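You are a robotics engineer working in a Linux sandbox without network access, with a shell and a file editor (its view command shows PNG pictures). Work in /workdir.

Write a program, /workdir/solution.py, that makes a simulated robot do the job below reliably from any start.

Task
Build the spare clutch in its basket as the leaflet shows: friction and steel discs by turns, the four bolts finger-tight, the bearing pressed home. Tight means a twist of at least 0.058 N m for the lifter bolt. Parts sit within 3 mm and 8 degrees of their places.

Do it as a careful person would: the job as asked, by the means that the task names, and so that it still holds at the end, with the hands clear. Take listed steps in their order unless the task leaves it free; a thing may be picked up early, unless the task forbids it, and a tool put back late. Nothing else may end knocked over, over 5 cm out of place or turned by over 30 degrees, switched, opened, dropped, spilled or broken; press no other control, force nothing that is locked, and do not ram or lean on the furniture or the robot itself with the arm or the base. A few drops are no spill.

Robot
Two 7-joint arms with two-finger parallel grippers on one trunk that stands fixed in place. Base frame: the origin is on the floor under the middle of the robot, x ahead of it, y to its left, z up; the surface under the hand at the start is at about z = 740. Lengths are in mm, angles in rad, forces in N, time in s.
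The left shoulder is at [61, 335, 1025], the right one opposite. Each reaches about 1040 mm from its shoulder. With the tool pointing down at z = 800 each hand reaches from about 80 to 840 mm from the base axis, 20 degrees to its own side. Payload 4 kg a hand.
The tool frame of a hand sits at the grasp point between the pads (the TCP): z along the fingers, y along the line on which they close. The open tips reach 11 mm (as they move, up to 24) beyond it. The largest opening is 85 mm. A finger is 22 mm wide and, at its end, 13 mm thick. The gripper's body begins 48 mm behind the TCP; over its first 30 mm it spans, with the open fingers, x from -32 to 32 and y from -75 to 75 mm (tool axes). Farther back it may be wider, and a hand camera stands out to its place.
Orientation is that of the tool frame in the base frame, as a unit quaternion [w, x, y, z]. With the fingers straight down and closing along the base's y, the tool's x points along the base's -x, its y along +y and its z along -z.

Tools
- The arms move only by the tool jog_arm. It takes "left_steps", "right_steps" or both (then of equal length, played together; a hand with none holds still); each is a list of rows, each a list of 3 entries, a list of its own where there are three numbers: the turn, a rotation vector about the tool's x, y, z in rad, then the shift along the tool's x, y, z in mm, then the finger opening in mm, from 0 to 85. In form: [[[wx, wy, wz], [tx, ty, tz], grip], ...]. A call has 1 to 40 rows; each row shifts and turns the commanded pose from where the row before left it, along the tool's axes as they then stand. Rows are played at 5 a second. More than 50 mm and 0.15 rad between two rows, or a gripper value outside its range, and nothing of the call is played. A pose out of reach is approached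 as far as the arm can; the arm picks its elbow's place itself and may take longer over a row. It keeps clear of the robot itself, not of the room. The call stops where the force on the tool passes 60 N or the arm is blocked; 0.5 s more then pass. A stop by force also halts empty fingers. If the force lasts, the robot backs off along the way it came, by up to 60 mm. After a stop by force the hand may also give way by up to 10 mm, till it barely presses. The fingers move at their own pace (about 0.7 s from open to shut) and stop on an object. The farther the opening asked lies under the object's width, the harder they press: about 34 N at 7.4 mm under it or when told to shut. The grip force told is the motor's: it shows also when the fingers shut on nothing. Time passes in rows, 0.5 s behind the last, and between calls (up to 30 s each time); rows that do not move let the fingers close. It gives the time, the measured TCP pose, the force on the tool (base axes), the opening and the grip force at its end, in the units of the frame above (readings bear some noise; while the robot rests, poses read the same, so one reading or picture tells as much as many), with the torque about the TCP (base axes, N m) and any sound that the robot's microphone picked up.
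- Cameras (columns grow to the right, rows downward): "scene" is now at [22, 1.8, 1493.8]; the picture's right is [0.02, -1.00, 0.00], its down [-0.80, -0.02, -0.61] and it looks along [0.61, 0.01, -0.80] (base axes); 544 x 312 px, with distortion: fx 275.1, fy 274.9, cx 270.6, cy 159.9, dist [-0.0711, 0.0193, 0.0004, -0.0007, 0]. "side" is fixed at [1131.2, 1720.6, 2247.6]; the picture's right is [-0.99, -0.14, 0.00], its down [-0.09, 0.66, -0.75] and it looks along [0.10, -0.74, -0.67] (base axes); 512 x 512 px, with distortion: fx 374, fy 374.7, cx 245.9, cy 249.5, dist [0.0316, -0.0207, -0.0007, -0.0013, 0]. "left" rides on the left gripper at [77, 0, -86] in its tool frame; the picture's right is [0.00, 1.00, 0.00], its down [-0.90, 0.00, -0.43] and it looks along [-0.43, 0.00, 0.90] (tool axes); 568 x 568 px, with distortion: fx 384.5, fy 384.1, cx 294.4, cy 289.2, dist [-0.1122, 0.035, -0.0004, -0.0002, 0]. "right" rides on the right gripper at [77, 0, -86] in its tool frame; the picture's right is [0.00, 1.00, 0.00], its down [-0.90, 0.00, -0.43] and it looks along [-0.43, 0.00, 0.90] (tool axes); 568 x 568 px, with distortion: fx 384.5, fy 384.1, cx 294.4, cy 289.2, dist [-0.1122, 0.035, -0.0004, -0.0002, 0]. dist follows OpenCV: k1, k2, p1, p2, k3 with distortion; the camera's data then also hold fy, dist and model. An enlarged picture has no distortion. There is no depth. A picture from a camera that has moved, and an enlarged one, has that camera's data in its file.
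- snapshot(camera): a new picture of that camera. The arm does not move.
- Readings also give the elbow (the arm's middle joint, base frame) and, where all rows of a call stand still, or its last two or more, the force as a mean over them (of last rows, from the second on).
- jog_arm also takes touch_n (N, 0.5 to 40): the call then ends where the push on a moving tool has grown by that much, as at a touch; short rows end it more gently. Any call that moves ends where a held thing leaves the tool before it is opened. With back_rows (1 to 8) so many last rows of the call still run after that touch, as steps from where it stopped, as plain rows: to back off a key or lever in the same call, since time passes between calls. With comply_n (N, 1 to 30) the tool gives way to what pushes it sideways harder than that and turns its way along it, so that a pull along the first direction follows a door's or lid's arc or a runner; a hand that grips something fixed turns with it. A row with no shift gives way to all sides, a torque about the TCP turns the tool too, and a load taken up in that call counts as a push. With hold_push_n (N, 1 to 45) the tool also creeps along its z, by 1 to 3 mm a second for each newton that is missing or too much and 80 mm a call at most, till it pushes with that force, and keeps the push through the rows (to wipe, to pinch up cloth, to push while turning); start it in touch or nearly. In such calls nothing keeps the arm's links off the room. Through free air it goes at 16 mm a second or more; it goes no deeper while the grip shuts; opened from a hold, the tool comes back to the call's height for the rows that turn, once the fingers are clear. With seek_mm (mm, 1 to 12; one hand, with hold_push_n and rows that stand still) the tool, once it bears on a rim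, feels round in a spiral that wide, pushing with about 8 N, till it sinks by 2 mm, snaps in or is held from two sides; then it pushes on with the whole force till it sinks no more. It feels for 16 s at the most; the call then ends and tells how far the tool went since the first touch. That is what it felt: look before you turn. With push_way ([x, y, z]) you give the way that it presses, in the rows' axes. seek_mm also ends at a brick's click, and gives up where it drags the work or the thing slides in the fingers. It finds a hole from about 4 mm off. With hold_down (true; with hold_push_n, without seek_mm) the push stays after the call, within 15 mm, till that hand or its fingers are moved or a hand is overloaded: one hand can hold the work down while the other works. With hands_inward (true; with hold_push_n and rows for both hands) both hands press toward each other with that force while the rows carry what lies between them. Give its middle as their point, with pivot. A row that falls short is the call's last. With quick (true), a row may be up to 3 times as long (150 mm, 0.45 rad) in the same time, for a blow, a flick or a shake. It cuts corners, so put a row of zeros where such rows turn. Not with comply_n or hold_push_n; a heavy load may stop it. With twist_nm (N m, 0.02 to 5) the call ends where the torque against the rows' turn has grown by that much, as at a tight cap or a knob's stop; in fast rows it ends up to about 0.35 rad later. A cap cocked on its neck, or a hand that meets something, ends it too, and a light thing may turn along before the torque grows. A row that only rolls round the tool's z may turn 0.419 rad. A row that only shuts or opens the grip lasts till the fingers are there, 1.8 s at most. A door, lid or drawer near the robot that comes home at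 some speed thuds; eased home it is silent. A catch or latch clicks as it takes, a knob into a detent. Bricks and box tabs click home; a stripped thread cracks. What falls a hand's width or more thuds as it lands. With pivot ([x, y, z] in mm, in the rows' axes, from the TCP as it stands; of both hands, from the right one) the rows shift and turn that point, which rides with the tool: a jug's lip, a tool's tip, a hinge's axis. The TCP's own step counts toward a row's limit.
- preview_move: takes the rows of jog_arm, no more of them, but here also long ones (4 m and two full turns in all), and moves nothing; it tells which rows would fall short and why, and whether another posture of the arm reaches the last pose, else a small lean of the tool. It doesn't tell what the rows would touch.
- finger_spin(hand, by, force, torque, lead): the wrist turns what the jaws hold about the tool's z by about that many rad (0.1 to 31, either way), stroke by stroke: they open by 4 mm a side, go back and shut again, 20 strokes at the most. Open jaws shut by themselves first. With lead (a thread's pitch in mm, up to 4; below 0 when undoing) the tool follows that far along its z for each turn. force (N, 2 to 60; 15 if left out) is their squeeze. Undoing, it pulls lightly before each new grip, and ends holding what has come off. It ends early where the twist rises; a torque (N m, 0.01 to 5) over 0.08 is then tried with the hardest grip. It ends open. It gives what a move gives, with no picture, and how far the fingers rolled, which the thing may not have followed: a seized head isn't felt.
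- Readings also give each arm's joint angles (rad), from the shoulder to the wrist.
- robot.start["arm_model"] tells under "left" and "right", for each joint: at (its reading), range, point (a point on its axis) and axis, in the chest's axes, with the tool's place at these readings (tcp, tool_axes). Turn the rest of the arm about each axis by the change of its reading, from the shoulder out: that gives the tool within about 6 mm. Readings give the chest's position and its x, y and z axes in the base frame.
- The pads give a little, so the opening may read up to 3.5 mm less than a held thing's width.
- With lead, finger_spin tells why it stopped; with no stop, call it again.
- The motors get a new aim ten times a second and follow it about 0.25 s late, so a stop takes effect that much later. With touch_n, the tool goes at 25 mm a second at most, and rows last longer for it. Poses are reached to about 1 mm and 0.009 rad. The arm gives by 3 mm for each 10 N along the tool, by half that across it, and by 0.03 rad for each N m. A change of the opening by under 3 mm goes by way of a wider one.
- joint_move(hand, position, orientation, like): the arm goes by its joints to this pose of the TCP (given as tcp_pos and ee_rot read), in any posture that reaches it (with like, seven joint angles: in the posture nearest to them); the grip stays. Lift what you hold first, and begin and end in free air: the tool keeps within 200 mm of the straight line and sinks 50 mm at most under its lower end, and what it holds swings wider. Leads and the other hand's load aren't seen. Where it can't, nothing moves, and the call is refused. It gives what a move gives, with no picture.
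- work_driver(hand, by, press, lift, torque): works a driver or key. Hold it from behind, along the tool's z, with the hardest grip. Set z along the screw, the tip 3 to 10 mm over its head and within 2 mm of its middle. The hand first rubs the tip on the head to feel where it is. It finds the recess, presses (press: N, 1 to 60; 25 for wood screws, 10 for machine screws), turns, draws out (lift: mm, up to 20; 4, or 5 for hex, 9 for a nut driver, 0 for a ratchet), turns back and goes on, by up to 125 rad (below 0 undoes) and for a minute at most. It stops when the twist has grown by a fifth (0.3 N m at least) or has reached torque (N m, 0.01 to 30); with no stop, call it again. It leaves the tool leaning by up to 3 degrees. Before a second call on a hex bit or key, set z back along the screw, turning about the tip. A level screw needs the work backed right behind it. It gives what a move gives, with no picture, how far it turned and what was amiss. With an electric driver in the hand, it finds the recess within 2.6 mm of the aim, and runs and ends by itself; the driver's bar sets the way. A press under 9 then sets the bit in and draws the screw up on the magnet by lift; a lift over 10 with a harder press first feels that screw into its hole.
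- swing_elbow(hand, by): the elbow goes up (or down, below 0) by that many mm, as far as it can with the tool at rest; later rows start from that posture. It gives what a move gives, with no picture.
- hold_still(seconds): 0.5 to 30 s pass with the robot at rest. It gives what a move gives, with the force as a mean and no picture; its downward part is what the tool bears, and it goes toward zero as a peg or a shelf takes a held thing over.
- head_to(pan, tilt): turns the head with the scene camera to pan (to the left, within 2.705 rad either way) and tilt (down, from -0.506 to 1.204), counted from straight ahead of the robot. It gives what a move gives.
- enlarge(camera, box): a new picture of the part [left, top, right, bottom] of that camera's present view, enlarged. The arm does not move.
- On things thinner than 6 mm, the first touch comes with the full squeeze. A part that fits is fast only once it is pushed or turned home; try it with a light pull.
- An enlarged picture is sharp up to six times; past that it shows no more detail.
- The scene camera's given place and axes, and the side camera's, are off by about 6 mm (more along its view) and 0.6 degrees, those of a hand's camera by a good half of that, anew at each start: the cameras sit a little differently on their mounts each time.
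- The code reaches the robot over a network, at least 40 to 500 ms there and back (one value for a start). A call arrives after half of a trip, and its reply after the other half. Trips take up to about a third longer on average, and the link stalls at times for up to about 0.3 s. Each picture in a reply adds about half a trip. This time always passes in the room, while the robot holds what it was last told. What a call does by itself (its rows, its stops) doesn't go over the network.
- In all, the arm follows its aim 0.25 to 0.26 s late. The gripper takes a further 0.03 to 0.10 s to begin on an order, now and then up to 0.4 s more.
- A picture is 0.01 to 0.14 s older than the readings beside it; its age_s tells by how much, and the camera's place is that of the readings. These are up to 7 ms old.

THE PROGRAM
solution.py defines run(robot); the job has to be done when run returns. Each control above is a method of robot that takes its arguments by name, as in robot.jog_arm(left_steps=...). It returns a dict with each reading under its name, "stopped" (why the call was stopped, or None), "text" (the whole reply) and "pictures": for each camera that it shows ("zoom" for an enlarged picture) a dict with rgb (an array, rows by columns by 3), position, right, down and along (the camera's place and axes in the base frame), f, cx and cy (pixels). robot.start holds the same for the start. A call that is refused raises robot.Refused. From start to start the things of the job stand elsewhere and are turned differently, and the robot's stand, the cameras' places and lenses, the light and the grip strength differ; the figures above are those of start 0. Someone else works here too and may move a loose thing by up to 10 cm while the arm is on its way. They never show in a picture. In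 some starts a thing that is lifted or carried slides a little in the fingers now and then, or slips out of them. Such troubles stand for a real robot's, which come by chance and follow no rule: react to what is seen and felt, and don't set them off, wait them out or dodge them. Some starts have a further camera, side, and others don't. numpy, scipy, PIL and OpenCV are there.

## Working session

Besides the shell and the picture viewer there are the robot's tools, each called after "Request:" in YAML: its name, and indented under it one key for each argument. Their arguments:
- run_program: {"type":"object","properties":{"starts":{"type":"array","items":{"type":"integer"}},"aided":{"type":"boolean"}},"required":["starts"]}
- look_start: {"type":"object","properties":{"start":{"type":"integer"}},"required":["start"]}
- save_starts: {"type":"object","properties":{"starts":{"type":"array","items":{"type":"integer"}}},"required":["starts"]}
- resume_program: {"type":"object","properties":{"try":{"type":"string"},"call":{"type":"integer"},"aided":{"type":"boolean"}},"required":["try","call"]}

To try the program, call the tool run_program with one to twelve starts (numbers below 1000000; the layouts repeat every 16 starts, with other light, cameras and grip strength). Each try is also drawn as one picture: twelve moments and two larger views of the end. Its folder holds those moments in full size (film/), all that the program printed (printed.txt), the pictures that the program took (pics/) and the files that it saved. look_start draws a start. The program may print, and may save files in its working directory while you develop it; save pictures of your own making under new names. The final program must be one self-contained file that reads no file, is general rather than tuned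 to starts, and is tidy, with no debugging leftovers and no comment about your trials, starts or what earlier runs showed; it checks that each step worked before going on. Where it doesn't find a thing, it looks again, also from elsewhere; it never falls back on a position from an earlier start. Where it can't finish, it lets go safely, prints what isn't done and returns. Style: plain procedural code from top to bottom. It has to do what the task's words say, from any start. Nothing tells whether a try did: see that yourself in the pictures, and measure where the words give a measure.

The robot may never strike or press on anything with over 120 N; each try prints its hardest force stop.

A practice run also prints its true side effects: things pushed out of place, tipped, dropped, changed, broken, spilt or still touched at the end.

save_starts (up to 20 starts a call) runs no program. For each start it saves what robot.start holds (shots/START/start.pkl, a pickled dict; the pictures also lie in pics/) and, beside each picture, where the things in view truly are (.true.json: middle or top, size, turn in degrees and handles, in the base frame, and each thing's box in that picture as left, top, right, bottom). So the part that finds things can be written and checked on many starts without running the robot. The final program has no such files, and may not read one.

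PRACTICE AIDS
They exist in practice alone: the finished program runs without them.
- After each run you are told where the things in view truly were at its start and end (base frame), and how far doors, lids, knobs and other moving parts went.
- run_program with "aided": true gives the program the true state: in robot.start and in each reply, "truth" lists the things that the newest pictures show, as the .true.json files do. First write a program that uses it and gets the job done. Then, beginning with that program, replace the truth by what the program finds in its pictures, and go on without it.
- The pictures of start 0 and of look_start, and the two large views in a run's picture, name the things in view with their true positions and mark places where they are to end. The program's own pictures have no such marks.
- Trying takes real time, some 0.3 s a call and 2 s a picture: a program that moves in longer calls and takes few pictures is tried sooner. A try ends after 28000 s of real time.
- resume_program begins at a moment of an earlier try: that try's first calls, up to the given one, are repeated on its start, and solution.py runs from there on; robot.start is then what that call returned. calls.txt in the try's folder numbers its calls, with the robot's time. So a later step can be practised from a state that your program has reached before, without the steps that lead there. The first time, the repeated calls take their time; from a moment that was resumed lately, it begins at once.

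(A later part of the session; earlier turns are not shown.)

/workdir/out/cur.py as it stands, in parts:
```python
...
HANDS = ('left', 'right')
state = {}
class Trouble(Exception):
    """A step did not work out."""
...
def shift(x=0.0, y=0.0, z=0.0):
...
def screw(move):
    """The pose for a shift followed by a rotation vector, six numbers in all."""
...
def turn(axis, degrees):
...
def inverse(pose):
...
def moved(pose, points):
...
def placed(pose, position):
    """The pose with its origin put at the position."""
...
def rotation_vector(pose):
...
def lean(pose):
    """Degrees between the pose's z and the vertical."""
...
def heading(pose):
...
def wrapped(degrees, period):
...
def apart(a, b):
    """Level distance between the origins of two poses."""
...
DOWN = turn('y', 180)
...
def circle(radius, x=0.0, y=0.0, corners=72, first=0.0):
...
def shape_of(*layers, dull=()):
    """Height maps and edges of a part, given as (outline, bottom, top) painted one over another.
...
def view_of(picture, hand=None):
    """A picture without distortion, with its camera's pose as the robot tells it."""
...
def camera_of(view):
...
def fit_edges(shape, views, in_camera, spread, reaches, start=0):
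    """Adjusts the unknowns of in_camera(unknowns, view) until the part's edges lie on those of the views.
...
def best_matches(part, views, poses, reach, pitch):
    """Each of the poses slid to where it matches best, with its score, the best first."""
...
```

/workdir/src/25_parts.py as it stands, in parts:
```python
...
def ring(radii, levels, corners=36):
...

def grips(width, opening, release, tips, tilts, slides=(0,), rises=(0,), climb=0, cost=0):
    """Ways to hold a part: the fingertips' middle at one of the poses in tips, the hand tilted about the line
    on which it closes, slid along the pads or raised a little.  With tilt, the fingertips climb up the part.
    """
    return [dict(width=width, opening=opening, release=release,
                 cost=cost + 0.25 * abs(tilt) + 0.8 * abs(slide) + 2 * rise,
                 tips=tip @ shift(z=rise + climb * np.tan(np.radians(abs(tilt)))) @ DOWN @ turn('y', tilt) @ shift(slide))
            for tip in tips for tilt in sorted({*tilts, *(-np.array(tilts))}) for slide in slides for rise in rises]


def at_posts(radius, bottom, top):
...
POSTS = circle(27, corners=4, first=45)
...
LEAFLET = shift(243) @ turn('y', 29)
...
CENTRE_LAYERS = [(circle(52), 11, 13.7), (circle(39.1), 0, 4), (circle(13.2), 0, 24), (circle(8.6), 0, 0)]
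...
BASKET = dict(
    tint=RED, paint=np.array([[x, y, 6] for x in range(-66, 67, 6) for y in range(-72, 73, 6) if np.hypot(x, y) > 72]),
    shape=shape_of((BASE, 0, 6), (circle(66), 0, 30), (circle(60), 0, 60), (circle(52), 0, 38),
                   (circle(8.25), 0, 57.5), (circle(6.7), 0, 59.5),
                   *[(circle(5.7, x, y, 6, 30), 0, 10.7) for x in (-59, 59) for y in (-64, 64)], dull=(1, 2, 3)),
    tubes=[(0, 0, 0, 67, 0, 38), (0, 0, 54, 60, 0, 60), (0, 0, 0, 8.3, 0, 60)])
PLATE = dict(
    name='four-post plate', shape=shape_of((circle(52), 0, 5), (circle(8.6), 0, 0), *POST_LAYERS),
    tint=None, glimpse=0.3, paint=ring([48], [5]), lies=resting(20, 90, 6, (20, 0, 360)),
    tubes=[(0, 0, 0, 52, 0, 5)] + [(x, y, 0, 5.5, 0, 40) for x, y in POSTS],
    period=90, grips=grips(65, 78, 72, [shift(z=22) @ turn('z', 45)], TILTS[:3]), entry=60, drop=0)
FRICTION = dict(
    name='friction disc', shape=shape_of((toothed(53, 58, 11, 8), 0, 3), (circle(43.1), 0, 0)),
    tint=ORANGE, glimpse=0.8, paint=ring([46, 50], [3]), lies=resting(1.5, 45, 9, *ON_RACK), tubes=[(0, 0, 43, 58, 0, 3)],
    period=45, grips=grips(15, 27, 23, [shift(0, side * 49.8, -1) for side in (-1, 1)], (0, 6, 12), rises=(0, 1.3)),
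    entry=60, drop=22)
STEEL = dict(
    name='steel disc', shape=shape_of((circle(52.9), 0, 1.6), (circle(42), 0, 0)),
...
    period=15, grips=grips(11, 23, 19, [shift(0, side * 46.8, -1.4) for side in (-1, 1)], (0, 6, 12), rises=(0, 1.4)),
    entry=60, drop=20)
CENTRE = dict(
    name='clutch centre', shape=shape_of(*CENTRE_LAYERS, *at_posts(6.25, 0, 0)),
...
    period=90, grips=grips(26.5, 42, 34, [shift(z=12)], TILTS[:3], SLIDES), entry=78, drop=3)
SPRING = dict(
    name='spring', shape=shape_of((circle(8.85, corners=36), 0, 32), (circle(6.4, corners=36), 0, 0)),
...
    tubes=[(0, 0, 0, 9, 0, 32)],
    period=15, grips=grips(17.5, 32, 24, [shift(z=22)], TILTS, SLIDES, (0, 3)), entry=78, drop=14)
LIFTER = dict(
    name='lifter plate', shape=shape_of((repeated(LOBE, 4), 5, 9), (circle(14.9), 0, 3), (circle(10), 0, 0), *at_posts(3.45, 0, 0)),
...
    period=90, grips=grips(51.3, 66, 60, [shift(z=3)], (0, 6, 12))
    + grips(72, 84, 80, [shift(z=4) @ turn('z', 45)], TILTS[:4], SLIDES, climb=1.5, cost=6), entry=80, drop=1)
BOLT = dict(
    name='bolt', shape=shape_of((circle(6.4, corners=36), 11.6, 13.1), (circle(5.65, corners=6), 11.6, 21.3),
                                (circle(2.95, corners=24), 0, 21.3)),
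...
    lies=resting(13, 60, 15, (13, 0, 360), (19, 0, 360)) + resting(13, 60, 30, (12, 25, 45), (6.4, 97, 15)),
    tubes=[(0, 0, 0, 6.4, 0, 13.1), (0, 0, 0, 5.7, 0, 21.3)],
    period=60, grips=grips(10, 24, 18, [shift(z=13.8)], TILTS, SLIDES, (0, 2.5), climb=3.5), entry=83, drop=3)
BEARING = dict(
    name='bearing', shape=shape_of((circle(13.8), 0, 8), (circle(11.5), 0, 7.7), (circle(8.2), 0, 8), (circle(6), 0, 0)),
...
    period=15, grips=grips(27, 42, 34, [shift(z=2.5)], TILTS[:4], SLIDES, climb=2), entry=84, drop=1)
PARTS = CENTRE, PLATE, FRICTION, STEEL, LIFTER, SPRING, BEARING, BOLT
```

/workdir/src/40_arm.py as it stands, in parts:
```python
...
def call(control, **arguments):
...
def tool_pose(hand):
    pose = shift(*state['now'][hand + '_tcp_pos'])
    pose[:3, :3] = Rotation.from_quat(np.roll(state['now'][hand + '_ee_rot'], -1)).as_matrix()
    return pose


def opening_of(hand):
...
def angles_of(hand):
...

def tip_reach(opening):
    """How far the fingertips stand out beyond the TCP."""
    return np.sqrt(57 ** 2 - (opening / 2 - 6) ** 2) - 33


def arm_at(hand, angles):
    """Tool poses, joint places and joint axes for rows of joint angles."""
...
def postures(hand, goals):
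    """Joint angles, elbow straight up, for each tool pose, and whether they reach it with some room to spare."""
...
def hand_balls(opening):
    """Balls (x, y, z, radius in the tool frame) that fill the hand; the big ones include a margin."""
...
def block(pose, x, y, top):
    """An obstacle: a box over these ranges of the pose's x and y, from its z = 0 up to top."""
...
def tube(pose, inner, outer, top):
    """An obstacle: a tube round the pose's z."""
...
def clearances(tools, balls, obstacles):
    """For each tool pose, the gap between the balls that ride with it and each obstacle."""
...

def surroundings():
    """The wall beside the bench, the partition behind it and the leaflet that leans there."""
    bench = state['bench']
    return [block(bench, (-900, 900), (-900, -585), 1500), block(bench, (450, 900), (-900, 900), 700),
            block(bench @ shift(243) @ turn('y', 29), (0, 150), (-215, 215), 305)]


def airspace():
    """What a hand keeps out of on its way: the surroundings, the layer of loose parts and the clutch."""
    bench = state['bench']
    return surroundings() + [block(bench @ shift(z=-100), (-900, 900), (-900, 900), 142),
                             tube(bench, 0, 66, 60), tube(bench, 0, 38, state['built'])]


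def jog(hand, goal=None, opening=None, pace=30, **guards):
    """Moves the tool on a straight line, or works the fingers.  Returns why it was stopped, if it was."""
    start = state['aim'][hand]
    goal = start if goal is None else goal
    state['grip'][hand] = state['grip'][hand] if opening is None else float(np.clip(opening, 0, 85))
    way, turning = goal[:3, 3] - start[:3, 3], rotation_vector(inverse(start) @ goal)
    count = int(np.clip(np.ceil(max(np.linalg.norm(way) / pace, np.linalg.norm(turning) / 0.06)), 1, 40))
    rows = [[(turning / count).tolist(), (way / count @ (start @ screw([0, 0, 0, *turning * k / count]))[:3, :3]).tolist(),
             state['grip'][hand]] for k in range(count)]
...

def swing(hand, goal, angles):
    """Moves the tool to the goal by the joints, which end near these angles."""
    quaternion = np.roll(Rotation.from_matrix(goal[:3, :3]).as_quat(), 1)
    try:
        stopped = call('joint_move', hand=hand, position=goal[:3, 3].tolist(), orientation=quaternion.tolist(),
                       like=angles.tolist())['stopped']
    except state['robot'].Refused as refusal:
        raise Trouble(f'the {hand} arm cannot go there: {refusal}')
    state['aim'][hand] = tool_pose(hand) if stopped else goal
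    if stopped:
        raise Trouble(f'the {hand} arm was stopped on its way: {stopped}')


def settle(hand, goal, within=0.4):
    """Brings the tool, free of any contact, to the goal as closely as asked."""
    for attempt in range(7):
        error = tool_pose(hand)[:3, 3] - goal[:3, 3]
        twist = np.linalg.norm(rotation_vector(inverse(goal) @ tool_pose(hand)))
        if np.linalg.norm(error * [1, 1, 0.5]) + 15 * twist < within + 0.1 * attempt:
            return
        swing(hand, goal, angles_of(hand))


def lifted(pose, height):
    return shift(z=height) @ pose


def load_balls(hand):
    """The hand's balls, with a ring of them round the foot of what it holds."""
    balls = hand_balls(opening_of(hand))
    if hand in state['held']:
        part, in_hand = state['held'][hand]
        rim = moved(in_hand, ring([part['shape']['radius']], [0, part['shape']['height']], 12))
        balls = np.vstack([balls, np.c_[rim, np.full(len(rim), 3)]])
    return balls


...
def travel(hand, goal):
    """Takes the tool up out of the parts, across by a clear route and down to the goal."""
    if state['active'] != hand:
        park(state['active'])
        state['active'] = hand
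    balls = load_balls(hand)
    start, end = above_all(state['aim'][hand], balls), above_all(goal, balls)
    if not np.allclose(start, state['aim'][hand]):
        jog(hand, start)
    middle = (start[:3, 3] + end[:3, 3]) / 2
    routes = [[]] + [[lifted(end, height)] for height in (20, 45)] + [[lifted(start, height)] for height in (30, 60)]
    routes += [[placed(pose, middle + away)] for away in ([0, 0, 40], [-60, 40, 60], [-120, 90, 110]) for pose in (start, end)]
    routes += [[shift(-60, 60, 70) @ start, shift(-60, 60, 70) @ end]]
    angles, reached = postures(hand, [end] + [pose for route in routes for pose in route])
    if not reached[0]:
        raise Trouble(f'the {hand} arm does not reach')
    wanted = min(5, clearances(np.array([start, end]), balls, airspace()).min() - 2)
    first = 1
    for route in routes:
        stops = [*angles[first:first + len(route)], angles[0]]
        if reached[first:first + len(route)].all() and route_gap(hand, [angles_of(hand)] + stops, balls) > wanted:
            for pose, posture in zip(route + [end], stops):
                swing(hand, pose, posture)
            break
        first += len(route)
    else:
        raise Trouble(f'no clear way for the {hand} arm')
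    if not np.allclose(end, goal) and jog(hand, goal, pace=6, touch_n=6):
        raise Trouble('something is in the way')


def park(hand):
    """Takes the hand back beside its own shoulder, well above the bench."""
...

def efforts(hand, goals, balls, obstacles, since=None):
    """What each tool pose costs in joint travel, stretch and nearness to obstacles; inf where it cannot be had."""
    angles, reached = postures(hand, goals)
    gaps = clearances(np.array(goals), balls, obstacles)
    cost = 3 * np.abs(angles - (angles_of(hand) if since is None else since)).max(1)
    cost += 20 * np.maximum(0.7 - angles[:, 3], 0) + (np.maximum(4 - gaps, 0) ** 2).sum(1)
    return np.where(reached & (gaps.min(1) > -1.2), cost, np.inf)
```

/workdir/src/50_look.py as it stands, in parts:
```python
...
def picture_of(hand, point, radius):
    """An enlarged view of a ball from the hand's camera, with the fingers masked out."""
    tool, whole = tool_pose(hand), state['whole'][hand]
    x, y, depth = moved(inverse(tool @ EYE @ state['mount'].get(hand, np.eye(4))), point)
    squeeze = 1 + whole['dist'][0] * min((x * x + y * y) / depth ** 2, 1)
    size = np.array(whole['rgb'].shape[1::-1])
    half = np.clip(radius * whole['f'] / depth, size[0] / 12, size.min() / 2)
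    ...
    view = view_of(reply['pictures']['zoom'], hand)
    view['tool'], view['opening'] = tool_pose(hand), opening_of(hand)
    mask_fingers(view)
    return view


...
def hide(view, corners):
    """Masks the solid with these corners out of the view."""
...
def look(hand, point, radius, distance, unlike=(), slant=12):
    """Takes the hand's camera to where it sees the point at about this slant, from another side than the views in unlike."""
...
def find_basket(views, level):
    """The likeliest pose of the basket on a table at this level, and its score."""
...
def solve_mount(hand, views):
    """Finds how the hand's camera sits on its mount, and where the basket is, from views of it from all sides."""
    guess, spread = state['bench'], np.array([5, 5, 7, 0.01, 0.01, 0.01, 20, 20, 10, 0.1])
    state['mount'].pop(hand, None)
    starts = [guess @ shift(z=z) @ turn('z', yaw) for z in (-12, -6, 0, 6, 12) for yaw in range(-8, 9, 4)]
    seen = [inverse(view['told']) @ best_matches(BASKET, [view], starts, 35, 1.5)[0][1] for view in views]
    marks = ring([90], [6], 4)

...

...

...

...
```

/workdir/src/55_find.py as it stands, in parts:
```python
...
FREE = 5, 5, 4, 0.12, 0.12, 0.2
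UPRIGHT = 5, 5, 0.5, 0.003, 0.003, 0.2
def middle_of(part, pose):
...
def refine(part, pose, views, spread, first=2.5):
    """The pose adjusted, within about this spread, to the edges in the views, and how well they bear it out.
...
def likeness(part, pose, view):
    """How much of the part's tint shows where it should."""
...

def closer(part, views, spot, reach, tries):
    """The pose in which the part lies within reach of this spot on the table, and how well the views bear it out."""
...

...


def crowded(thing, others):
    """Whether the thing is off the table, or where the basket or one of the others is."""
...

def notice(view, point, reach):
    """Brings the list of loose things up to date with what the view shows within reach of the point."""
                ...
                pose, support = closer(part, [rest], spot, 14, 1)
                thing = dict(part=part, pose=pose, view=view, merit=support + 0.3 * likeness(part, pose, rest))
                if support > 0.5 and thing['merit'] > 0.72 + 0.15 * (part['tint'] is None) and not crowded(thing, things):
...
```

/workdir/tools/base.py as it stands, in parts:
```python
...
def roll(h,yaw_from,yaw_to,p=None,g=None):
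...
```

```bash
cd /workdir && python - <<'E'
p='src/40_arm.py'; s=open(p).read()
s=s.replace("""    pose = shift(*state['now'][hand + '_tcp_pos'])
""","""    pose = shift(*state['now'][hand + '_tcp_pos'] + state['bias'][hand])
""")
old=s[s.index("def surroundings"):s.index("def airspace")]
new='''def surroundings():
    """The wall beside the bench, the partition behind it and the leaflet that leans there."""
    bench = state['bench']
    return [block(bench, (-900, 900), (-900, -585), 1500), block(bench, (450, 900), (-900, 900), 700),
            block(bench @ LEAFLET, (0, 150), (-215, 215), 305)]


def obstacles(but=None):
    """All that a hand must not touch: the surroundings, the bench with its racks and bolt block, and the parts."""
    bench = state['bench']
    fixed = [block(lifted(bench, -100), (-900, 900), (-900, 900), 100), block(bench, (-70, 70), (-75, 75), 11),
             block(bench, (-77, 77), (-402, -368), 16.5)]
    for x, y, half in ((-20, 250, 130), (150, 175, 204)):
        for side in (-1, 1):
            fixed += [block(bench @ shift(x + side * 31, y), (-4, 4), (-half, half), 12),
                      block(bench @ shift(x, y + side * (half - 4)), (-35, 35), (-4, 4), 12)]
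    return surroundings() + fixed + [tube(thing['pose'] @ shift(x, y, bottom), inner, outer, top - bottom)
                                     for thing in state['things'] + state['built'] if thing is not but
                                     for x, y, inner, outer, bottom, top in thing['part']['tubes']]


'''
s=s.replace(old,new)
s=s.replace("""    bench = state['bench']
    return surroundings() + [block(bench @ shift(z=-100), (-900, 900), (-900, 900), 142),
                             tube(bench, 0, 66, 60), tube(bench, 0, 38, state['built'])]""","""    bench = state['bench']
    top = max(thing['pose'][2, 3] + thing['part']['shape']['height'] for thing in state['built']) - bench[2, 3]
    return surroundings() + [block(lifted(bench, -100), (-900, 900), (-900, 900), 142),
                             tube(bench, 0, 66, 60), tube(bench, 0, 38, top)]""")
old=s[s.index("def swing"):s.index("def lifted")]
new='''def swing(hand, goal, angles):
    """Moves the tool to the goal by the joints, which end near these angles.  Tells whether the arm knew a way."""
    quaternion = np.roll(Rotation.from_matrix(goal[:3, :3]).as_quat(), 1)
    try:
        stopped = call('joint_move', hand=hand, position=(goal[:3, 3] - state['bias'][hand]).tolist(),
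                       orientation=quaternion.tolist(), like=angles.tolist())['stopped']
    except state['robot'].Refused:
        return False
    state['aim'][hand] = tool_pose(hand) if stopped else goal
    if stopped:
        raise Trouble(f'the {hand} arm was stopped on its way: {stopped}')
    return True


def settle(hand, goal, within=0.4):
    """Brings the tool, free of any contact, to a goal near by as closely as asked."""
    for attempt in range(7):
        error = tool_pose(hand)[:3, 3] - goal[:3, 3]
        twist = np.linalg.norm(rotation_vector(inverse(goal) @ tool_pose(hand)))
        if np.linalg.norm(error * [1, 1, 0.5]) + 15 * twist < within + 0.1 * attempt:
            return
        if not swing(hand, goal, angles_of(hand)):
            jog(hand, goal, pace=4, touch_n=8)


'''
s=s.replace(old,new)
s=s.replace("""            for pose, posture in zip(route + [end], stops):
                swing(hand, pose, posture)
            break
""","""            if all(swing(hand, pose, posture) for pose, posture in zip(route + [end], stops)):
                break
""")
s=s.replace("""        jog(hand, start)
    middle""","""        rise(hand, start[2, 3] - state['aim'][hand][2, 3])
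    middle""")
s=s.replace("""    if not np.allclose(end, goal) and jog(hand, goal, pace=6, touch_n=6):
        raise Trouble('something is in the way')
""","")
s=s.replace("across by a clear route and down to the goal.","and across by a clear route to the goal, or to just above it.")
s=s.replace('''def load_balls''','''def rise(hand, height):
    stopped = jog(hand, lifted(state['aim'][hand], height), pace=12)
    if stopped:
        raise Trouble(f'the {hand} hand was stopped as it rose: {stopped}')


def load_balls''')
s=s.replace("""        part, in_hand = state['held'][hand]
        rim = moved(in_hand, ring([part['shape']['radius']], [0, part['shape']['height']], 12))
""","""        shape = state['held'][hand]['part']['shape']
        rim = moved(state['held'][hand]['in hand'], ring([shape['radius']], [0, shape['height']], 12))
""")
old=s[s.index("def efforts"):]
new='''def efforts(hand, goals, balls, around):
    """What each tool pose costs in joint travel, stretch and nearness to what is around; inf where it cannot be had."""
    gaps = clearances(np.array(goals), balls, around)
    free, costs = gaps.min(1) > -1.2, np.full(len(goals), np.inf)
    if free.any():
        angles, reached = postures(hand, np.array(goals)[free])
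        cost = 3 * np.abs(angles - angles_of(hand)).max(1) + 20 * np.maximum(0.7 - angles[:, 3], 0)
        costs[free] = np.where(reached, cost + (np.maximum(4 - gaps[free], 0) ** 2).sum(1), np.inf)
    return costs
'''
s=s.replace(old,new); open(p,'w').write(s)

p='src/50_look.py'; s=open(p).read()
s=s.replace("""    view['tool'], view['opening'] = tool_pose(hand), opening_of(hand)
""","""    view.update(told=shift(*state['bias'][hand]) @ view['told'], tool=tool_pose(hand), opening=opening_of(hand))
""")
s+='''

def calibrate(hand):
    """Looks at the basket from several sides to learn how the hand's camera sits.

    The first hand to do so fixes the bench frame; the other one's readings are brought into line with it.
    """
    views = []
    for distance, slant in ((260, 12), (260, 35), (340, 12), (260, 35), (240, 25), (300, 25), (280, 35), (320, 20)):
        views.append(look(hand, moved(state['bench'], [0, 0, 15]), 115, distance, views, slant))
        if len(views) >= 5:
            mount, bench, support = solve_mount(hand, views[-5:])
            if support > 0.42:
                break
    else:
        raise Trouble(f'the {hand} camera does not make out the basket')
    if state['mount']:
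        state['bias'][hand] = state['bench'][:3, 3] - bench[:3, 3]
        state['aim'][hand] = shift(*state['bias'][hand]) @ state['aim'][hand]
        bench = state['bench'] @ turn('z', heading(inverse(state['bench']) @ bench) / 2)
    state['bench'] = state['built'][0]['pose'] = bench
    state['mount'][hand] = mount
'''
s=s.replace("    state['mount'].pop(hand, None)\n","")
open(p,'w').write(s)

p='src/25_parts.py'; s=open(p).read()
s=s.replace("""    return [dict(width=width, opening=opening, release=release,
                 cost=cost + 0.25 * abs(tilt) + 0.8 * abs(slide) + 2 * rise,
                 tips=tip @ shift(z=rise + climb * np.tan(np.radians(abs(tilt)))) @ DOWN @ turn('y', tilt) @ shift(slide))
            for tip in tips for tilt in sorted({*tilts, *(-np.array(tilts))}) for slide in slides for rise in rises]
""","""    return [dict(width=width, opening=opening, release=release, cost=cost + 0.25 * abs(tilt) + 0.8 * abs(slide) + 2 * higher,
                 tool=tip @ shift(z=higher + climb * np.tan(np.radians(abs(tilt)))) @ DOWN @ turn('y', tilt)
                 @ shift(slide, 0, -tip_reach(width)))
            for tip in tips for tilt in sorted({*tilts, *(-np.array(tilts))}, key=abs) for slide in slides for higher in rises]
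""")
s=s.replace("def grips(",'''def tip_reach(opening):
    """How far the fingertips stand out beyond the TCP."""
    return np.sqrt(57 ** 2 - (opening / 2 - 6) ** 2) - 33


def grips(''')
s=s.replace("SPRING = dict(","CORE = dict(shape=shape_of(*CENTRE_LAYERS, *at_posts(5.5, 0, 34), *at_posts(3, 0, 19)), tubes=[])\nSPRING = dict(")
s=s.replace("entry=84, drop=1)","entry=84, drop=5)")
open(p,'w').write(s)
p='src/40_arm.py'; s=open(p).read()
s=s.replace('''def tip_reach(opening):
    """How far the fingertips stand out beyond the TCP."""
    return np.sqrt(57 ** 2 - (opening / 2 - 6) ** 2) - 33


''',''); open(p,'w').write(s)

p='src/55_find.py'; s=open(p).read()
s=s.replace("thing = dict(part=part, pose=pose, view=view, merit","thing = dict(part=part, pose=pose, view=view, level=table[2, 3], merit")
s+='''

def hand_for(point):
    """The hand on the point's side of the basket; near the middle, the one that is at work."""
    side = moved(inverse(state['bench']), point)[1]
    return state['active'] if abs(side) < 100 else HANDS[int(side < 0)]


def survey(point, distance, slant=12, unlike=()):
    view = look(hand_for(point), point, 0.41 * distance, distance, unlike, slant)
    notice(view, point, distance / 2)
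    return view


def tiles(pitch):
    """Points all over the table, about this far apart, but for the corner behind the leaflet."""
    xs, ys = (np.linspace(low + pitch / 2, high - pitch / 2, round((high - low) / pitch)) for low, high in ((-125, 390), (-550, 440)))
    return [moved(state['bench'], [x, y, 10]) for y in ys[::-1] for x in xs if x < 200 or y < -150]


def find(part, tried):
    """A loose part of this kind, seen just now; the places in tried have led to nothing before.

    Looks where one was seen last, then all over the table from there outward, then again from closer by.
    """
    def failures(thing):
        return sum(apart(thing['pose'], pose) < 10 for pose in tried)

    def known():
        things = [thing for thing in state['things'] if thing['part'] is part and failures(thing) < 3]
        return sorted(things, key=lambda thing: (failures(thing), apart(thing['pose'], state['bench']) - 500 * thing['merit']))

    last, searches = state['last'], [(380, 12, tiles(230)), (290, 28, tiles(170)), (230, 20, tiles(130))]
    while known() or searches:
        if known():
            thing = known()[0]
            forget(thing)
            last = middle_of(part, thing['pose'])
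            view = survey(last, 215 + 3 * part['shape']['radius'])
        else:
            distance, slant, points = searches[0]
            view = survey(points.pop(np.argmin(np.linalg.norm(np.array(points) - last, axis=1))), distance, slant)
            searches = searches[not points:]
        for thing in sorted(known(), key=lambda thing: (failures(thing), np.linalg.norm(thing['pose'][:3, 3] - last))):
            if thing['view'] is view:
                return thing
    raise Trouble(f'no {part["name"]} is to be seen')


def forget(thing):
    state['things'] = [other for other in state['things'] if other is not thing]
'''
open(p,'w').write(s)
E
cat > src/60_grasp.py <<'E'


# ---------------------------------------------------------------- taking and setting

def turns_of(part):
    return [turn('z', yaw) for yaw in range(0, 360, part['period'])]


def choose_grip(thing, seat=None, grips=None):
    """The hand, the grip and the tool's pose on the part that suit both the thing as it lies and its seat."""
    part, around, best = thing['part'], obstacles(but=thing), (np.inf,)
    first = hand_for(thing['pose'][:3, 3])
    for hand in sorted(HANDS, key=lambda hand: hand != first):
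        for grip in sorted(grips or part['grips'], key=lambda grip: grip['cost']):
            cost = grip['cost'] + 30 * (hand != first)
            if cost > best[0]:
                break
            holds = np.array(turns_of(part)) @ grip['tool']
            balls = np.vstack([hand_balls(grip['opening']), hand_balls(grip['width'])])
            taking = efforts(hand, thing['pose'] @ holds, balls, around)
            if seat is not None and cost + taking.min() < best[0]:
                cost += efforts(hand, lifted(seat, part['drop']) @ holds, hand_balls(grip['release']), around).min()
            if cost + taking.min() < best[0]:
                best = cost + taking.min(), hand, grip, holds[taking.argmin()]
    if not np.isfinite(best[0]):
        raise Trouble(f'no hand can get at the {part["name"]}')
    return best[1:]


def hover(hand, thing, grip, hold):
    """Brings the open hand over the thing and takes a picture of it."""
    part = thing['part']
    travel(hand, lifted(thing['pose'] @ hold, 45))
    if state['grip'][hand] != grip['opening']:
        jog(hand, opening=grip['opening'])
    return picture_of(hand, middle_of(part, thing['pose']), max(part['shape']['radius'] + 14, thing.get('frame', 0)))


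def close_in(hand, goal):
    """Lowers the open fingers round a part, feeling for the last bit of the way."""
    settle(hand, placed(goal, np.r_[goal[:2, 3], state['aim'][hand][2, 3]]), 4)
    settle(hand, lifted(goal, 4), 1)
    if jog(hand, goal, pace=1.5, touch_n=4):
        rise(hand, 0.4)
    else:
        settle(hand, placed(goal, np.r_[goal[:2, 3], tool_pose(hand)[2, 3]]), 0.6)


def squeeze(hand, grip):
    jog(hand, opening=0)
    if not -3 < opening_of(hand) - grip['width'] < 3:
        raise Trouble(f'the fingers hold {opening_of(hand):.0f} mm instead of {grip["width"]:.0f} mm')


def pick(thing, seat):
    """Takes up the thing so that it can be set in the seat.  Returns the hand that holds it."""
    part = thing['part']
    hand, grip, hold = choose_grip(thing, seat)
    for _ in range(3):
        view = hover(hand, thing, grip, hold)
        views, spot = [thing['view'], view], shift(*middle_of(part, thing['pose'])[:2], thing['level'])
        pose, support = closer(part, views, spot, 8, 3)
        if support < 0.45:
            raise Trouble(f'the {part["name"]} is not where it was')
        planned, thing['pose'] = thing['pose'] @ hold, pose
        chosen, grip, hold = choose_grip(thing, seat)
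        change = inverse(planned) @ pose @ hold
        if chosen == hand and np.linalg.norm(change[:3, 3]) < 25 and np.linalg.norm(rotation_vector(change)) < 0.7:
            break
        hand = chosen
    else:
        raise Trouble(f'the {part["name"]} looks different each time')
    state['last'] = middle_of(part, pose)
    if state['grip'][hand] != grip['opening']:
        jog(hand, opening=grip['opening'])
    close_in(hand, pose @ hold)
    state['release'] = grip['opening']
    squeeze(hand, grip)
    x, _, z = (inverse(tool_pose(hand)) @ pose @ hold)[:3, 3]
    forget(thing)
    state['held'][hand] = {'part': part, 'grip': grip, 'in hand': shift(x, 0, z) @ inverse(hold), 'from': tool_pose(hand)}
    return hand


def check_hold(hand, view):
    """Finds how the held part sits between the fingers by now."""
    held = state['held'][hand]
    pads = shift(z=tip_reach(opening_of(hand)) - 5)

    def in_hand(move):
        return pads @ screw(move) @ inverse(pads) @ held['in hand']

    def fitted(spread, first, start=0):
        return fit_edges(held['part']['shape'], [view], lambda move, view: inverse(camera_of(view)) @ view['tool'] @ in_hand(move),
                         np.array(spread), np.geomspace(first, 0.35, 7), start)

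    loose = 4, 0.6, 4, 0.05, 0.2, 0.1
    firm, fits = fitted((0.5, 0.4, 0.4, 0.01, 0.02, 0.02), 1.2), [fitted(loose, 3)]
    if max(firm[1], fits[0][1]) < 0.58:
        fits += [fitted(loose, 3, np.array([x, 0, z, 0, tilt, 0])) for x in (-4, 0, 4) for z in (-3, 1, 5) for tilt in (-0.2, 0, 0.2)]
    move, support = max([(firm[0], firm[1] + 0.04)] + fits, key=lambda fit: fit[1][0])
    if support[0] < 0.35 or opening_of(hand) < held['grip']['width'] - 4:
        raise Trouble(f'the {held["part"]["name"]} has slipped')
    held['in hand'] = in_hand(move)


def follow(base, view):
    """Measures again where the base lies and how it is turned; all that turns on the shaft goes with it."""
    pose, support = refine(base['part'], base['pose'], [view], (0.7, 0.7, 0.3, 0.002, 0.002, 0.06), 2)
    if support > 0.3:
        change = upright(pose, base['pose'][2, 3]) @ inverse(base['pose'])
        for thing in state['built'][1:]:
            thing['pose'] = change @ thing['pose']


def upright(pose, level):
    return shift(*pose[:2, 3], level) @ turn('z', heading(pose))


def set_down(hand, base, offset):
    """Sets the held part in its seat, which lies at this offset from the base, and lets go.  Returns the seat."""
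    held = state['held'][hand]
    part, balls = held['part'], hand_balls(held['grip']['release'])
    seats = base['pose'] @ offset @ np.array(turns_of(part))
    costs = efforts(hand, lifted(seats, part['drop']) @ inverse(held['in hand']), balls, obstacles())
    offset = offset @ turns_of(part)[costs.argmin()]
    small = part['shape']['radius'] < 20
    for aside in np.vstack([[0, 0], [0, 0], circle(0.9, corners=4), circle(1.7, corners=4, first=45)]):
        for _ in range(3):
            planned = base['pose'] @ offset @ inverse(held['in hand'])
            travel(hand, planned)
            state['last'] = tool_pose(hand)[:3, 3]
            load = tool_pose(hand) @ held['in hand']
            view = picture_of(hand, middle_of(part, load) - [0, 0, 8 * small], 52 if small else part['shape']['radius'] + 18)
            check_hold(hand, view)
            if small:
                hide(view, moved(view['tool'] @ held['in hand'], ring([part['shape']['radius'] + 1], [0, part['shape']['height']], 12)))
                follow(base, view)
            seat = base['pose'] @ offset
            goal = shift(*aside) @ seat @ inverse(held['in hand'])
            if np.abs(goal - planned)[:3, 3].max() < 5 and np.linalg.norm(rotation_vector(inverse(planned) @ goal)) < 0.1:
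                break
        heights = np.arange(0, part['drop'] + 0.1, 0.25)
        free = clearances(np.array([lifted(goal, height) for height in heights]), balls, obstacles()).min(1) > 0.7
        early = heights[free.argmax()] if free.any() else part['drop']
        entry = state['bench'][2, 3] + part['entry'] - seat[2, 3]
        settle(hand, lifted(goal, max(entry, early) + 3))
        touched = jog(hand, lifted(goal, early if early else -2.5), pace=1.5, touch_n=5)
        if (tool_pose(hand) @ held['in hand'])[2, 3] - seat[2, 3] < early + 2:
            if touched and early:
                rise(hand, 0.8)
            let_go(hand, held['grip']['release'])
            return seat
    raise Trouble(f'the {part["name"]} does not go into its seat')


def let_go(hand, opening):
    state['held'].pop(hand, None)
    jog(hand, opening=opening)


def recover():
    """After trouble: puts back what a hand still holds and leaves the fingers open."""
    hand = state['active']
    held = state['held'].get(hand)
    if held and opening_of(hand) > held['grip']['width'] - 4:
        travel(hand, held['from'])
        jog(hand, held['from'], pace=3, touch_n=5)
        state['last'] = held['from'][:3, 3]
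    if state['grip'][hand] == 0:
        let_go(hand, state['release'])
E
cat > src/70_job.py <<'E'


# ---------------------------------------------------------------- the job

SEATED = 1.5, 1.5, 1.5, 0.04, 0.04, 0.06


def in_seat(part, pose, seat, proud=2.0):
    error = inverse(seat) @ pose
    turned = abs(wrapped(heading(error), part['period'])) if part not in (SPRING, BOLT, BEARING) else 0
    return apart(pose, seat) < 2.4 and -2.5 < error[2, 3] < proud and lean(error) < part['lean'] and turned < 5


def inspect(hand, part, seat):
    """The part as it lies at or near the seat, by one picture or, if that leaves doubt, by two; None if it is not there."""
    point, radius = middle_of(part, seat), part['shape']['radius'] + 16
    rise(hand, 50)
    view = picture_of(hand, point, radius)
    pose, support = best_turn(part, seat, [view], SEATED, 3 if part is BOLT else 1)
    if support < 0.45 or not in_seat(part, pose, seat):
        views = [view, look(hand, point, radius + 20, 200 + radius, [view], 20)]
        pose, support = max(best_turn(part, seat, views, SEATED, 3), closer(part, views, upright(seat, seat[2, 3]), 25, 3),
                            key=lambda fit: fit[1])
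        view = views[1]
    shows = likeness(FRICTION, pose, view) < 0.4 if part is STEEL else part is BOLT or likeness(part, pose, view) > 0.3
    return dict(part=part, pose=pose, view=view, level=seat[2, 3]) if support > 0.4 and shows else None


def install(part, base, offset):
    """Fetches a part and sets it at this offset from the base, again and again until it sits there."""
    tried, thing = [], None
    for _ in range(8):
        try:
            thing = thing or find(part, tried)
            tried.append(thing['pose'])
            hand = pick(thing, base['pose'] @ offset)
            seat = set_down(hand, base, offset)
            thing = inspect(hand, part, seat)
            if thing and in_seat(part, thing['pose'], seat):
                thing['pose'] = upright(thing['pose'], seat[2, 3])
                state['built'].append(thing)
                return thing
            print(f'The {part["name"]} is not in its seat.')
        except Trouble as trouble:
            print(f'Trying again: {trouble}.')
            thing = None
            recover()
    raise Trouble(f'the {part["name"]} could not be put in')


def tighten(bolt, lifter):
    """Spins a bolt that stands in its hole down with the fingers until the twist tells that it is tight."""
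    hole = shift(*POSTS[np.argmin([apart(bolt['pose'], lifter['pose'] @ shift(x, y)) for x, y in POSTS])])
    level = lifter['pose'][2, 3] - 2.7
    for _ in range(4):
        hand, grip, hold = choose_grip(bolt, grips=BOLT['grips'][:1])
        view = hover(hand, dict(bolt, frame=55), grip, hold)
        follow(lifter, view)
        pose, _ = best_turn(BOLT, bolt['pose'], [view], (1, 1, 0.5, 0.04, 0.04, 0.2), 3)
        bolt['pose'] = placed(upright(pose, 0), np.r_[(lifter['pose'] @ hole)[:2, 3], bolt['pose'][2, 3]])
        chosen, grip, hold = choose_grip(bolt, grips=BOLT['grips'][:1])
        travel(chosen, lifted(bolt['pose'] @ hold, 30))
        close_in(hand, bolt['pose'] @ hold)
        start, rolled, tight = tool_pose(hand)[2, 3], 0, False
        while not tight and rolled < 45:
            reply = call('finger_spin', hand=hand, by=min(31, 46 - rolled), lead=1.0, torque=0.1)
            rolled += max(float(reply['fingers rolled']), 3)
            tight = 'twist' in (reply['stopped'] or '')
        state['aim'][hand], state['grip'][hand] = tool_pose(hand), opening_of(hand)
        bolt['pose'] = placed(bolt['pose'], np.r_[bolt['pose'][:2, 3], level])
        jog(hand, opening=20)
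        rise(hand, 50)
        view = picture_of(hand, middle_of(BOLT, bolt['pose']), 55)
        follow(lifter, view)
        pose, support = best_turn(BOLT, bolt['pose'], [view], (0.3, 0.3, 2, 0.01, 0.01, 0.2), 3)
        if tight and pose[2, 3] < level + 1.5:
            return
        bolt['pose'] = upright(pose, max(pose[2, 3], level))
    raise Trouble('a bolt does not come tight')


def true_up(lifter):
    """Turns the clutch back to the leaflet's angle, if tightening has turned it on its shaft."""
    for _ in range(3):
        astray = wrapped(heading(inverse(state['bench']) @ lifter['pose']), 90)
        if abs(astray) < 2.5:
            return
        hand, grip, hold = choose_grip(lifter, grips=LIFTER['grips'][:1])
        follow(lifter, hover(hand, lifter, grip, hold))
        close_in(hand, lifter['pose'] @ hold)
        state['release'] = grip['release']
        squeeze(hand, grip)
        back = lifter['pose'] @ turn('z', -astray) @ inverse(lifter['pose'])
        jog(hand, back @ state['aim'][hand], twist_nm=1.0)
        for thing in state['built'][1:]:
            thing['pose'] = back @ thing['pose']
        let_go(hand, grip['release'])
        rise(hand, 50)
        follow(lifter, picture_of(hand, middle_of(LIFTER, lifter['pose']), 55))


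def press_home(bearing, lifter):
    """Presses the bearing into the lifter plate with the shut fingertips until it sits on the pocket's floor."""
    home = lifter['pose'] @ shift(z=3)
    bearing['pose'] = home
    for force in (15, 30, 45):
        press = dict(width=0, opening=0, cost=0, tool=shift(z=8) @ DOWN @ shift(z=-tip_reach(0)))
        hand, _, hold = choose_grip(bearing, grips=[press])
        hover(hand, bearing, press, hold)
        settle(hand, lifted(home @ hold, 10))
        jog(hand, lifted(home @ hold, -2), pace=1.5, touch_n=force)
        proud = tool_pose(hand)[2, 3] - (home @ hold)[2, 3]
        rise(hand, 20)
        jog(hand, opening=50)
        thing = inspect(hand, BEARING, home)
        if proud < 1.5 and thing and in_seat(BEARING, thing['pose'], home):
            return
    raise Trouble('the bearing does not go home')


def begin(robot):
    start = robot.start
    chest = shift(*start['chest position'])
    chest[:3, :3] = Rotation.from_matrix(np.transpose(start['chest axes'])).as_matrix()
    state.update(robot=robot, now=dict(start), model=start['arm_model'], chest=chest, whole=start['pictures'],
                 mount={}, held={}, things=[], active='right', release=40, bias={hand: np.zeros(3) for hand in HANDS})
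    state['aim'] = {hand: tool_pose(hand) for hand in HANDS}
    state['grip'] = {hand: opening_of(hand) for hand in HANDS}
    score, state['bench'] = find_basket([view_of(start['pictures'][camera]) for camera in ('scene',) + HANDS], 740)
    state['built'] = [dict(part=BASKET, pose=state['bench'])]
    state['last'] = state['bench'][:3, 3]


def assemble():
    basket = state['built'][0]
    for hand in HANDS:
        calibrate(hand)
        for point in tiles(240):
            if (moved(inverse(state['bench']), point)[1] > 0) == (hand == 'left'):
                survey(point, 380)
    plate = install(PLATE, basket, shift(z=38))
    for disc, level in ((FRICTION, 43), (STEEL, 46), (FRICTION, 47.6), (STEEL, 50.5), (FRICTION, 52)):
        install(disc, basket, shift(z=level))
    centre = install(CENTRE, plate, shift(z=6))
    core = dict(part=CORE, pose=centre['pose'])
    state['built'].append(core)
    for x, y in POSTS:
        install(SPRING, core, shift(x, y, 3.5))
    lifter = install(LIFTER, core, shift(z=30))
    bolts = [install(BOLT, lifter, shift(x, y, 2)) for x, y in POSTS]
    for number in (0, 2, 1, 3):
        tighten(bolts[number], lifter)
    true_up(lifter)
    press_home(install(BEARING, lifter, shift(z=7)), lifter)


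def run(robot):
    begin(robot)
    try:
        assemble()
        print('The clutch is built.')
    except Trouble as trouble:
        print(f'Not finished: {trouble}.')
    park(state['active'])
E
rm src/60_job.py; python - <<'E'
p='/workdir/src/55_find.py'; s=open(p).read()
old=s[s.index("def closer"):s.index("def crowded")]
new='''def best_turn(part, pose, views, spread, tries):
    """The best fit from this pose and from some turns of it about the part's axis."""
    count = 2 * tries - 1 if part['period'] > 15 else 1
    return max((refine(part, pose @ turn('z', wrapped(k * part['period'] / count, part['period'])), views, spread)
                for k in range(count)), key=lambda fit: fit[1])


def closer(part, views, spot, reach, tries):
    """The pose in which the part lies within reach of this spot, and how well the views bear it out."""
    def fitted(pose, tries=1):
        pose, support = best_turn(part, pose, views, UPRIGHT if lean(pose) < 1 else FREE, tries)
        return pose, support - 0.05 * (lean(pose) > 1)

    pitch = np.clip(part['shape']['radius'] / 30, 0.6, 1.5)
    poses = [pose for _, pose in best_matches(part, views, [spot @ lie for lie in part['lies']], reach, pitch)]
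    level = {round(pose[2, 3]): pose for pose in poses[::-1] if lean(pose) < 1}
    best = max(map(fitted, [*level.values(), *(pose for pose in poses[:2 * tries] if lean(pose) > 1)]), key=lambda fit: fit[1])
    return fitted(best[0], tries) if tries > 1 else best


'''
s=s.replace(old,new); open(p,'w').write(s)
p='/workdir/src/25_parts.py'; s=open(p).read()
s=s.replace("entry=60, drop=0)","entry=60, drop=0, lean=2.5)").replace("drop=22)","drop=22, lean=2.5)").replace("drop=20)","drop=20, lean=2.5)").replace("entry=78, drop=3)","entry=78, drop=3, lean=2.5)").replace("drop=14)","drop=14, lean=7)").replace("entry=80, drop=1)","entry=80, drop=1, lean=3.5)").replace("entry=83, drop=3)","entry=83, drop=3, lean=12)").replace("entry=84, drop=5)","entry=84, drop=1, lean=25)")
open(p,'w').write(s)
p='/workdir/src/70_job.py'; s=open(p).read()
s=s.replace("if part not in (SPRING, BOLT, BEARING) else 0","if part['shape']['radius'] > 20 and part is not STEEL else 0")
open(p,'w').write(s)
E
sed -n 1,200p src/25_parts.py | tail -n 32
```

```text
    tint=None, glimpse=0.3, paint=ring([48], [1.6]), lies=resting(0.8, 15, 15, *ON_RACK), tubes=[(0, 0, 42, 53, 0, 1.6)],
    period=15, grips=grips(11, 23, 19, [shift(0, side * 46.8, -1.4) for side in (-1, 1)], (0, 6, 12), rises=(0, 1.4)),
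    entry=60, drop=20, lean=2.5)
CENTRE = dict(
    name='clutch centre', shape=shape_of(*CENTRE_LAYERS, *at_posts(6.25, 0, 0)),
    tint=None, glimpse=0.3, paint=ring([46], [14]), lies=resting(12, 90, 6, (12, 0, 360)),
    tubes=[(0, 0, 0, 52, 0, 4), (0, 0, 39, 52, 0, 14), (0, 0, 0, 13.2, 0, 24)],
    period=90, grips=grips(26.5, 42, 34, [shift(z=12)], TILTS[:3], SLIDES), entry=78, drop=3, lean=2.5)
CORE = dict(shape=shape_of(*CENTRE_LAYERS, *at_posts(5.5, 0, 34), *at_posts(3, 0, 19)), tubes=[])
SPRING = dict(
    name='spring', shape=shape_of((circle(8.85, corners=36), 0, 32), (circle(6.4, corners=36), 0, 0)),
    tint=BLUE, glimpse=0.8, paint=ring([7.5], [4, 12, 20, 28], 12), lies=resting(16, 15, 15, (16, 0, 360), (9, 90, 15)),
    tubes=[(0, 0, 0, 9, 0, 32)],
    period=15, grips=grips(17.5, 32, 24, [shift(z=22)], TILTS, SLIDES, (0, 3)), entry=78, drop=14, lean=7)
LIFTER = dict(
    name='lifter plate', shape=shape_of((repeated(LOBE, 4), 5, 9), (circle(14.9), 0, 3), (circle(10), 0, 0), *at_posts(3.45, 0, 0)),
    tint=GOLD, glimpse=0.8, paint=np.vstack([ring([18], [9], 16), ring([33], [9], 8)[1::2]]), lies=resting(4.5, 90, 6, (4.5, 0, 360)),
    tubes=[(0, 0, 0, 18, 0, 9)] + [(k * x, k * y, 0, radius, 5, 9) for x, y in POSTS for k, radius in ((1, 9.5), (0.6, 13))],
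    period=90, grips=grips(51.3, 66, 60, [shift(z=3)], (0, 6, 12))
    + grips(72, 84, 80, [shift(z=4) @ turn('z', 45)], TILTS[:4], SLIDES, climb=1.5, cost=6), entry=80, drop=1, lean=3.5)
BOLT = dict(
    name='bolt', shape=shape_of((circle(6.4, corners=36), 11.6, 13.1), (circle(5.65, corners=6), 11.6, 21.3),
                                (circle(2.95, corners=24), 0, 21.3)),
    tint='dark', glimpse=0.6, paint=ring([3.5], [13, 16, 19], 8),
    lies=resting(13, 60, 15, (13, 0, 360), (19, 0, 360)) + resting(13, 60, 30, (12, 25, 45), (6.4, 97, 15)),
    tubes=[(0, 0, 0, 6.4, 0, 13.1), (0, 0, 0, 5.7, 0, 21.3)],
    period=60, grips=grips(10, 24, 18, [shift(z=13.8)], TILTS, SLIDES, (0, 2.5), climb=3.5), entry=83, drop=3, lean=12)
BEARING = dict(
    name='bearing', shape=shape_of((circle(13.8), 0, 8), (circle(11.5), 0, 7.7), (circle(8.2), 0, 8), (circle(6), 0, 0)),
    tint=SEAL, glimpse=0.8, paint=ring([9.8], [8], 24), lies=resting(4, 15, 15, (4, 0, 360)), tubes=[(0, 0, 0, 14, 0, 8)],
    period=15, grips=grips(27, 42, 34, [shift(z=2.5)], TILTS[:4], SLIDES, climb=2), entry=84, drop=1, lean=25)
PARTS = CENTRE, PLATE, FRICTION, STEEL, LIFTER, SPRING, BEARING, BOLT
```

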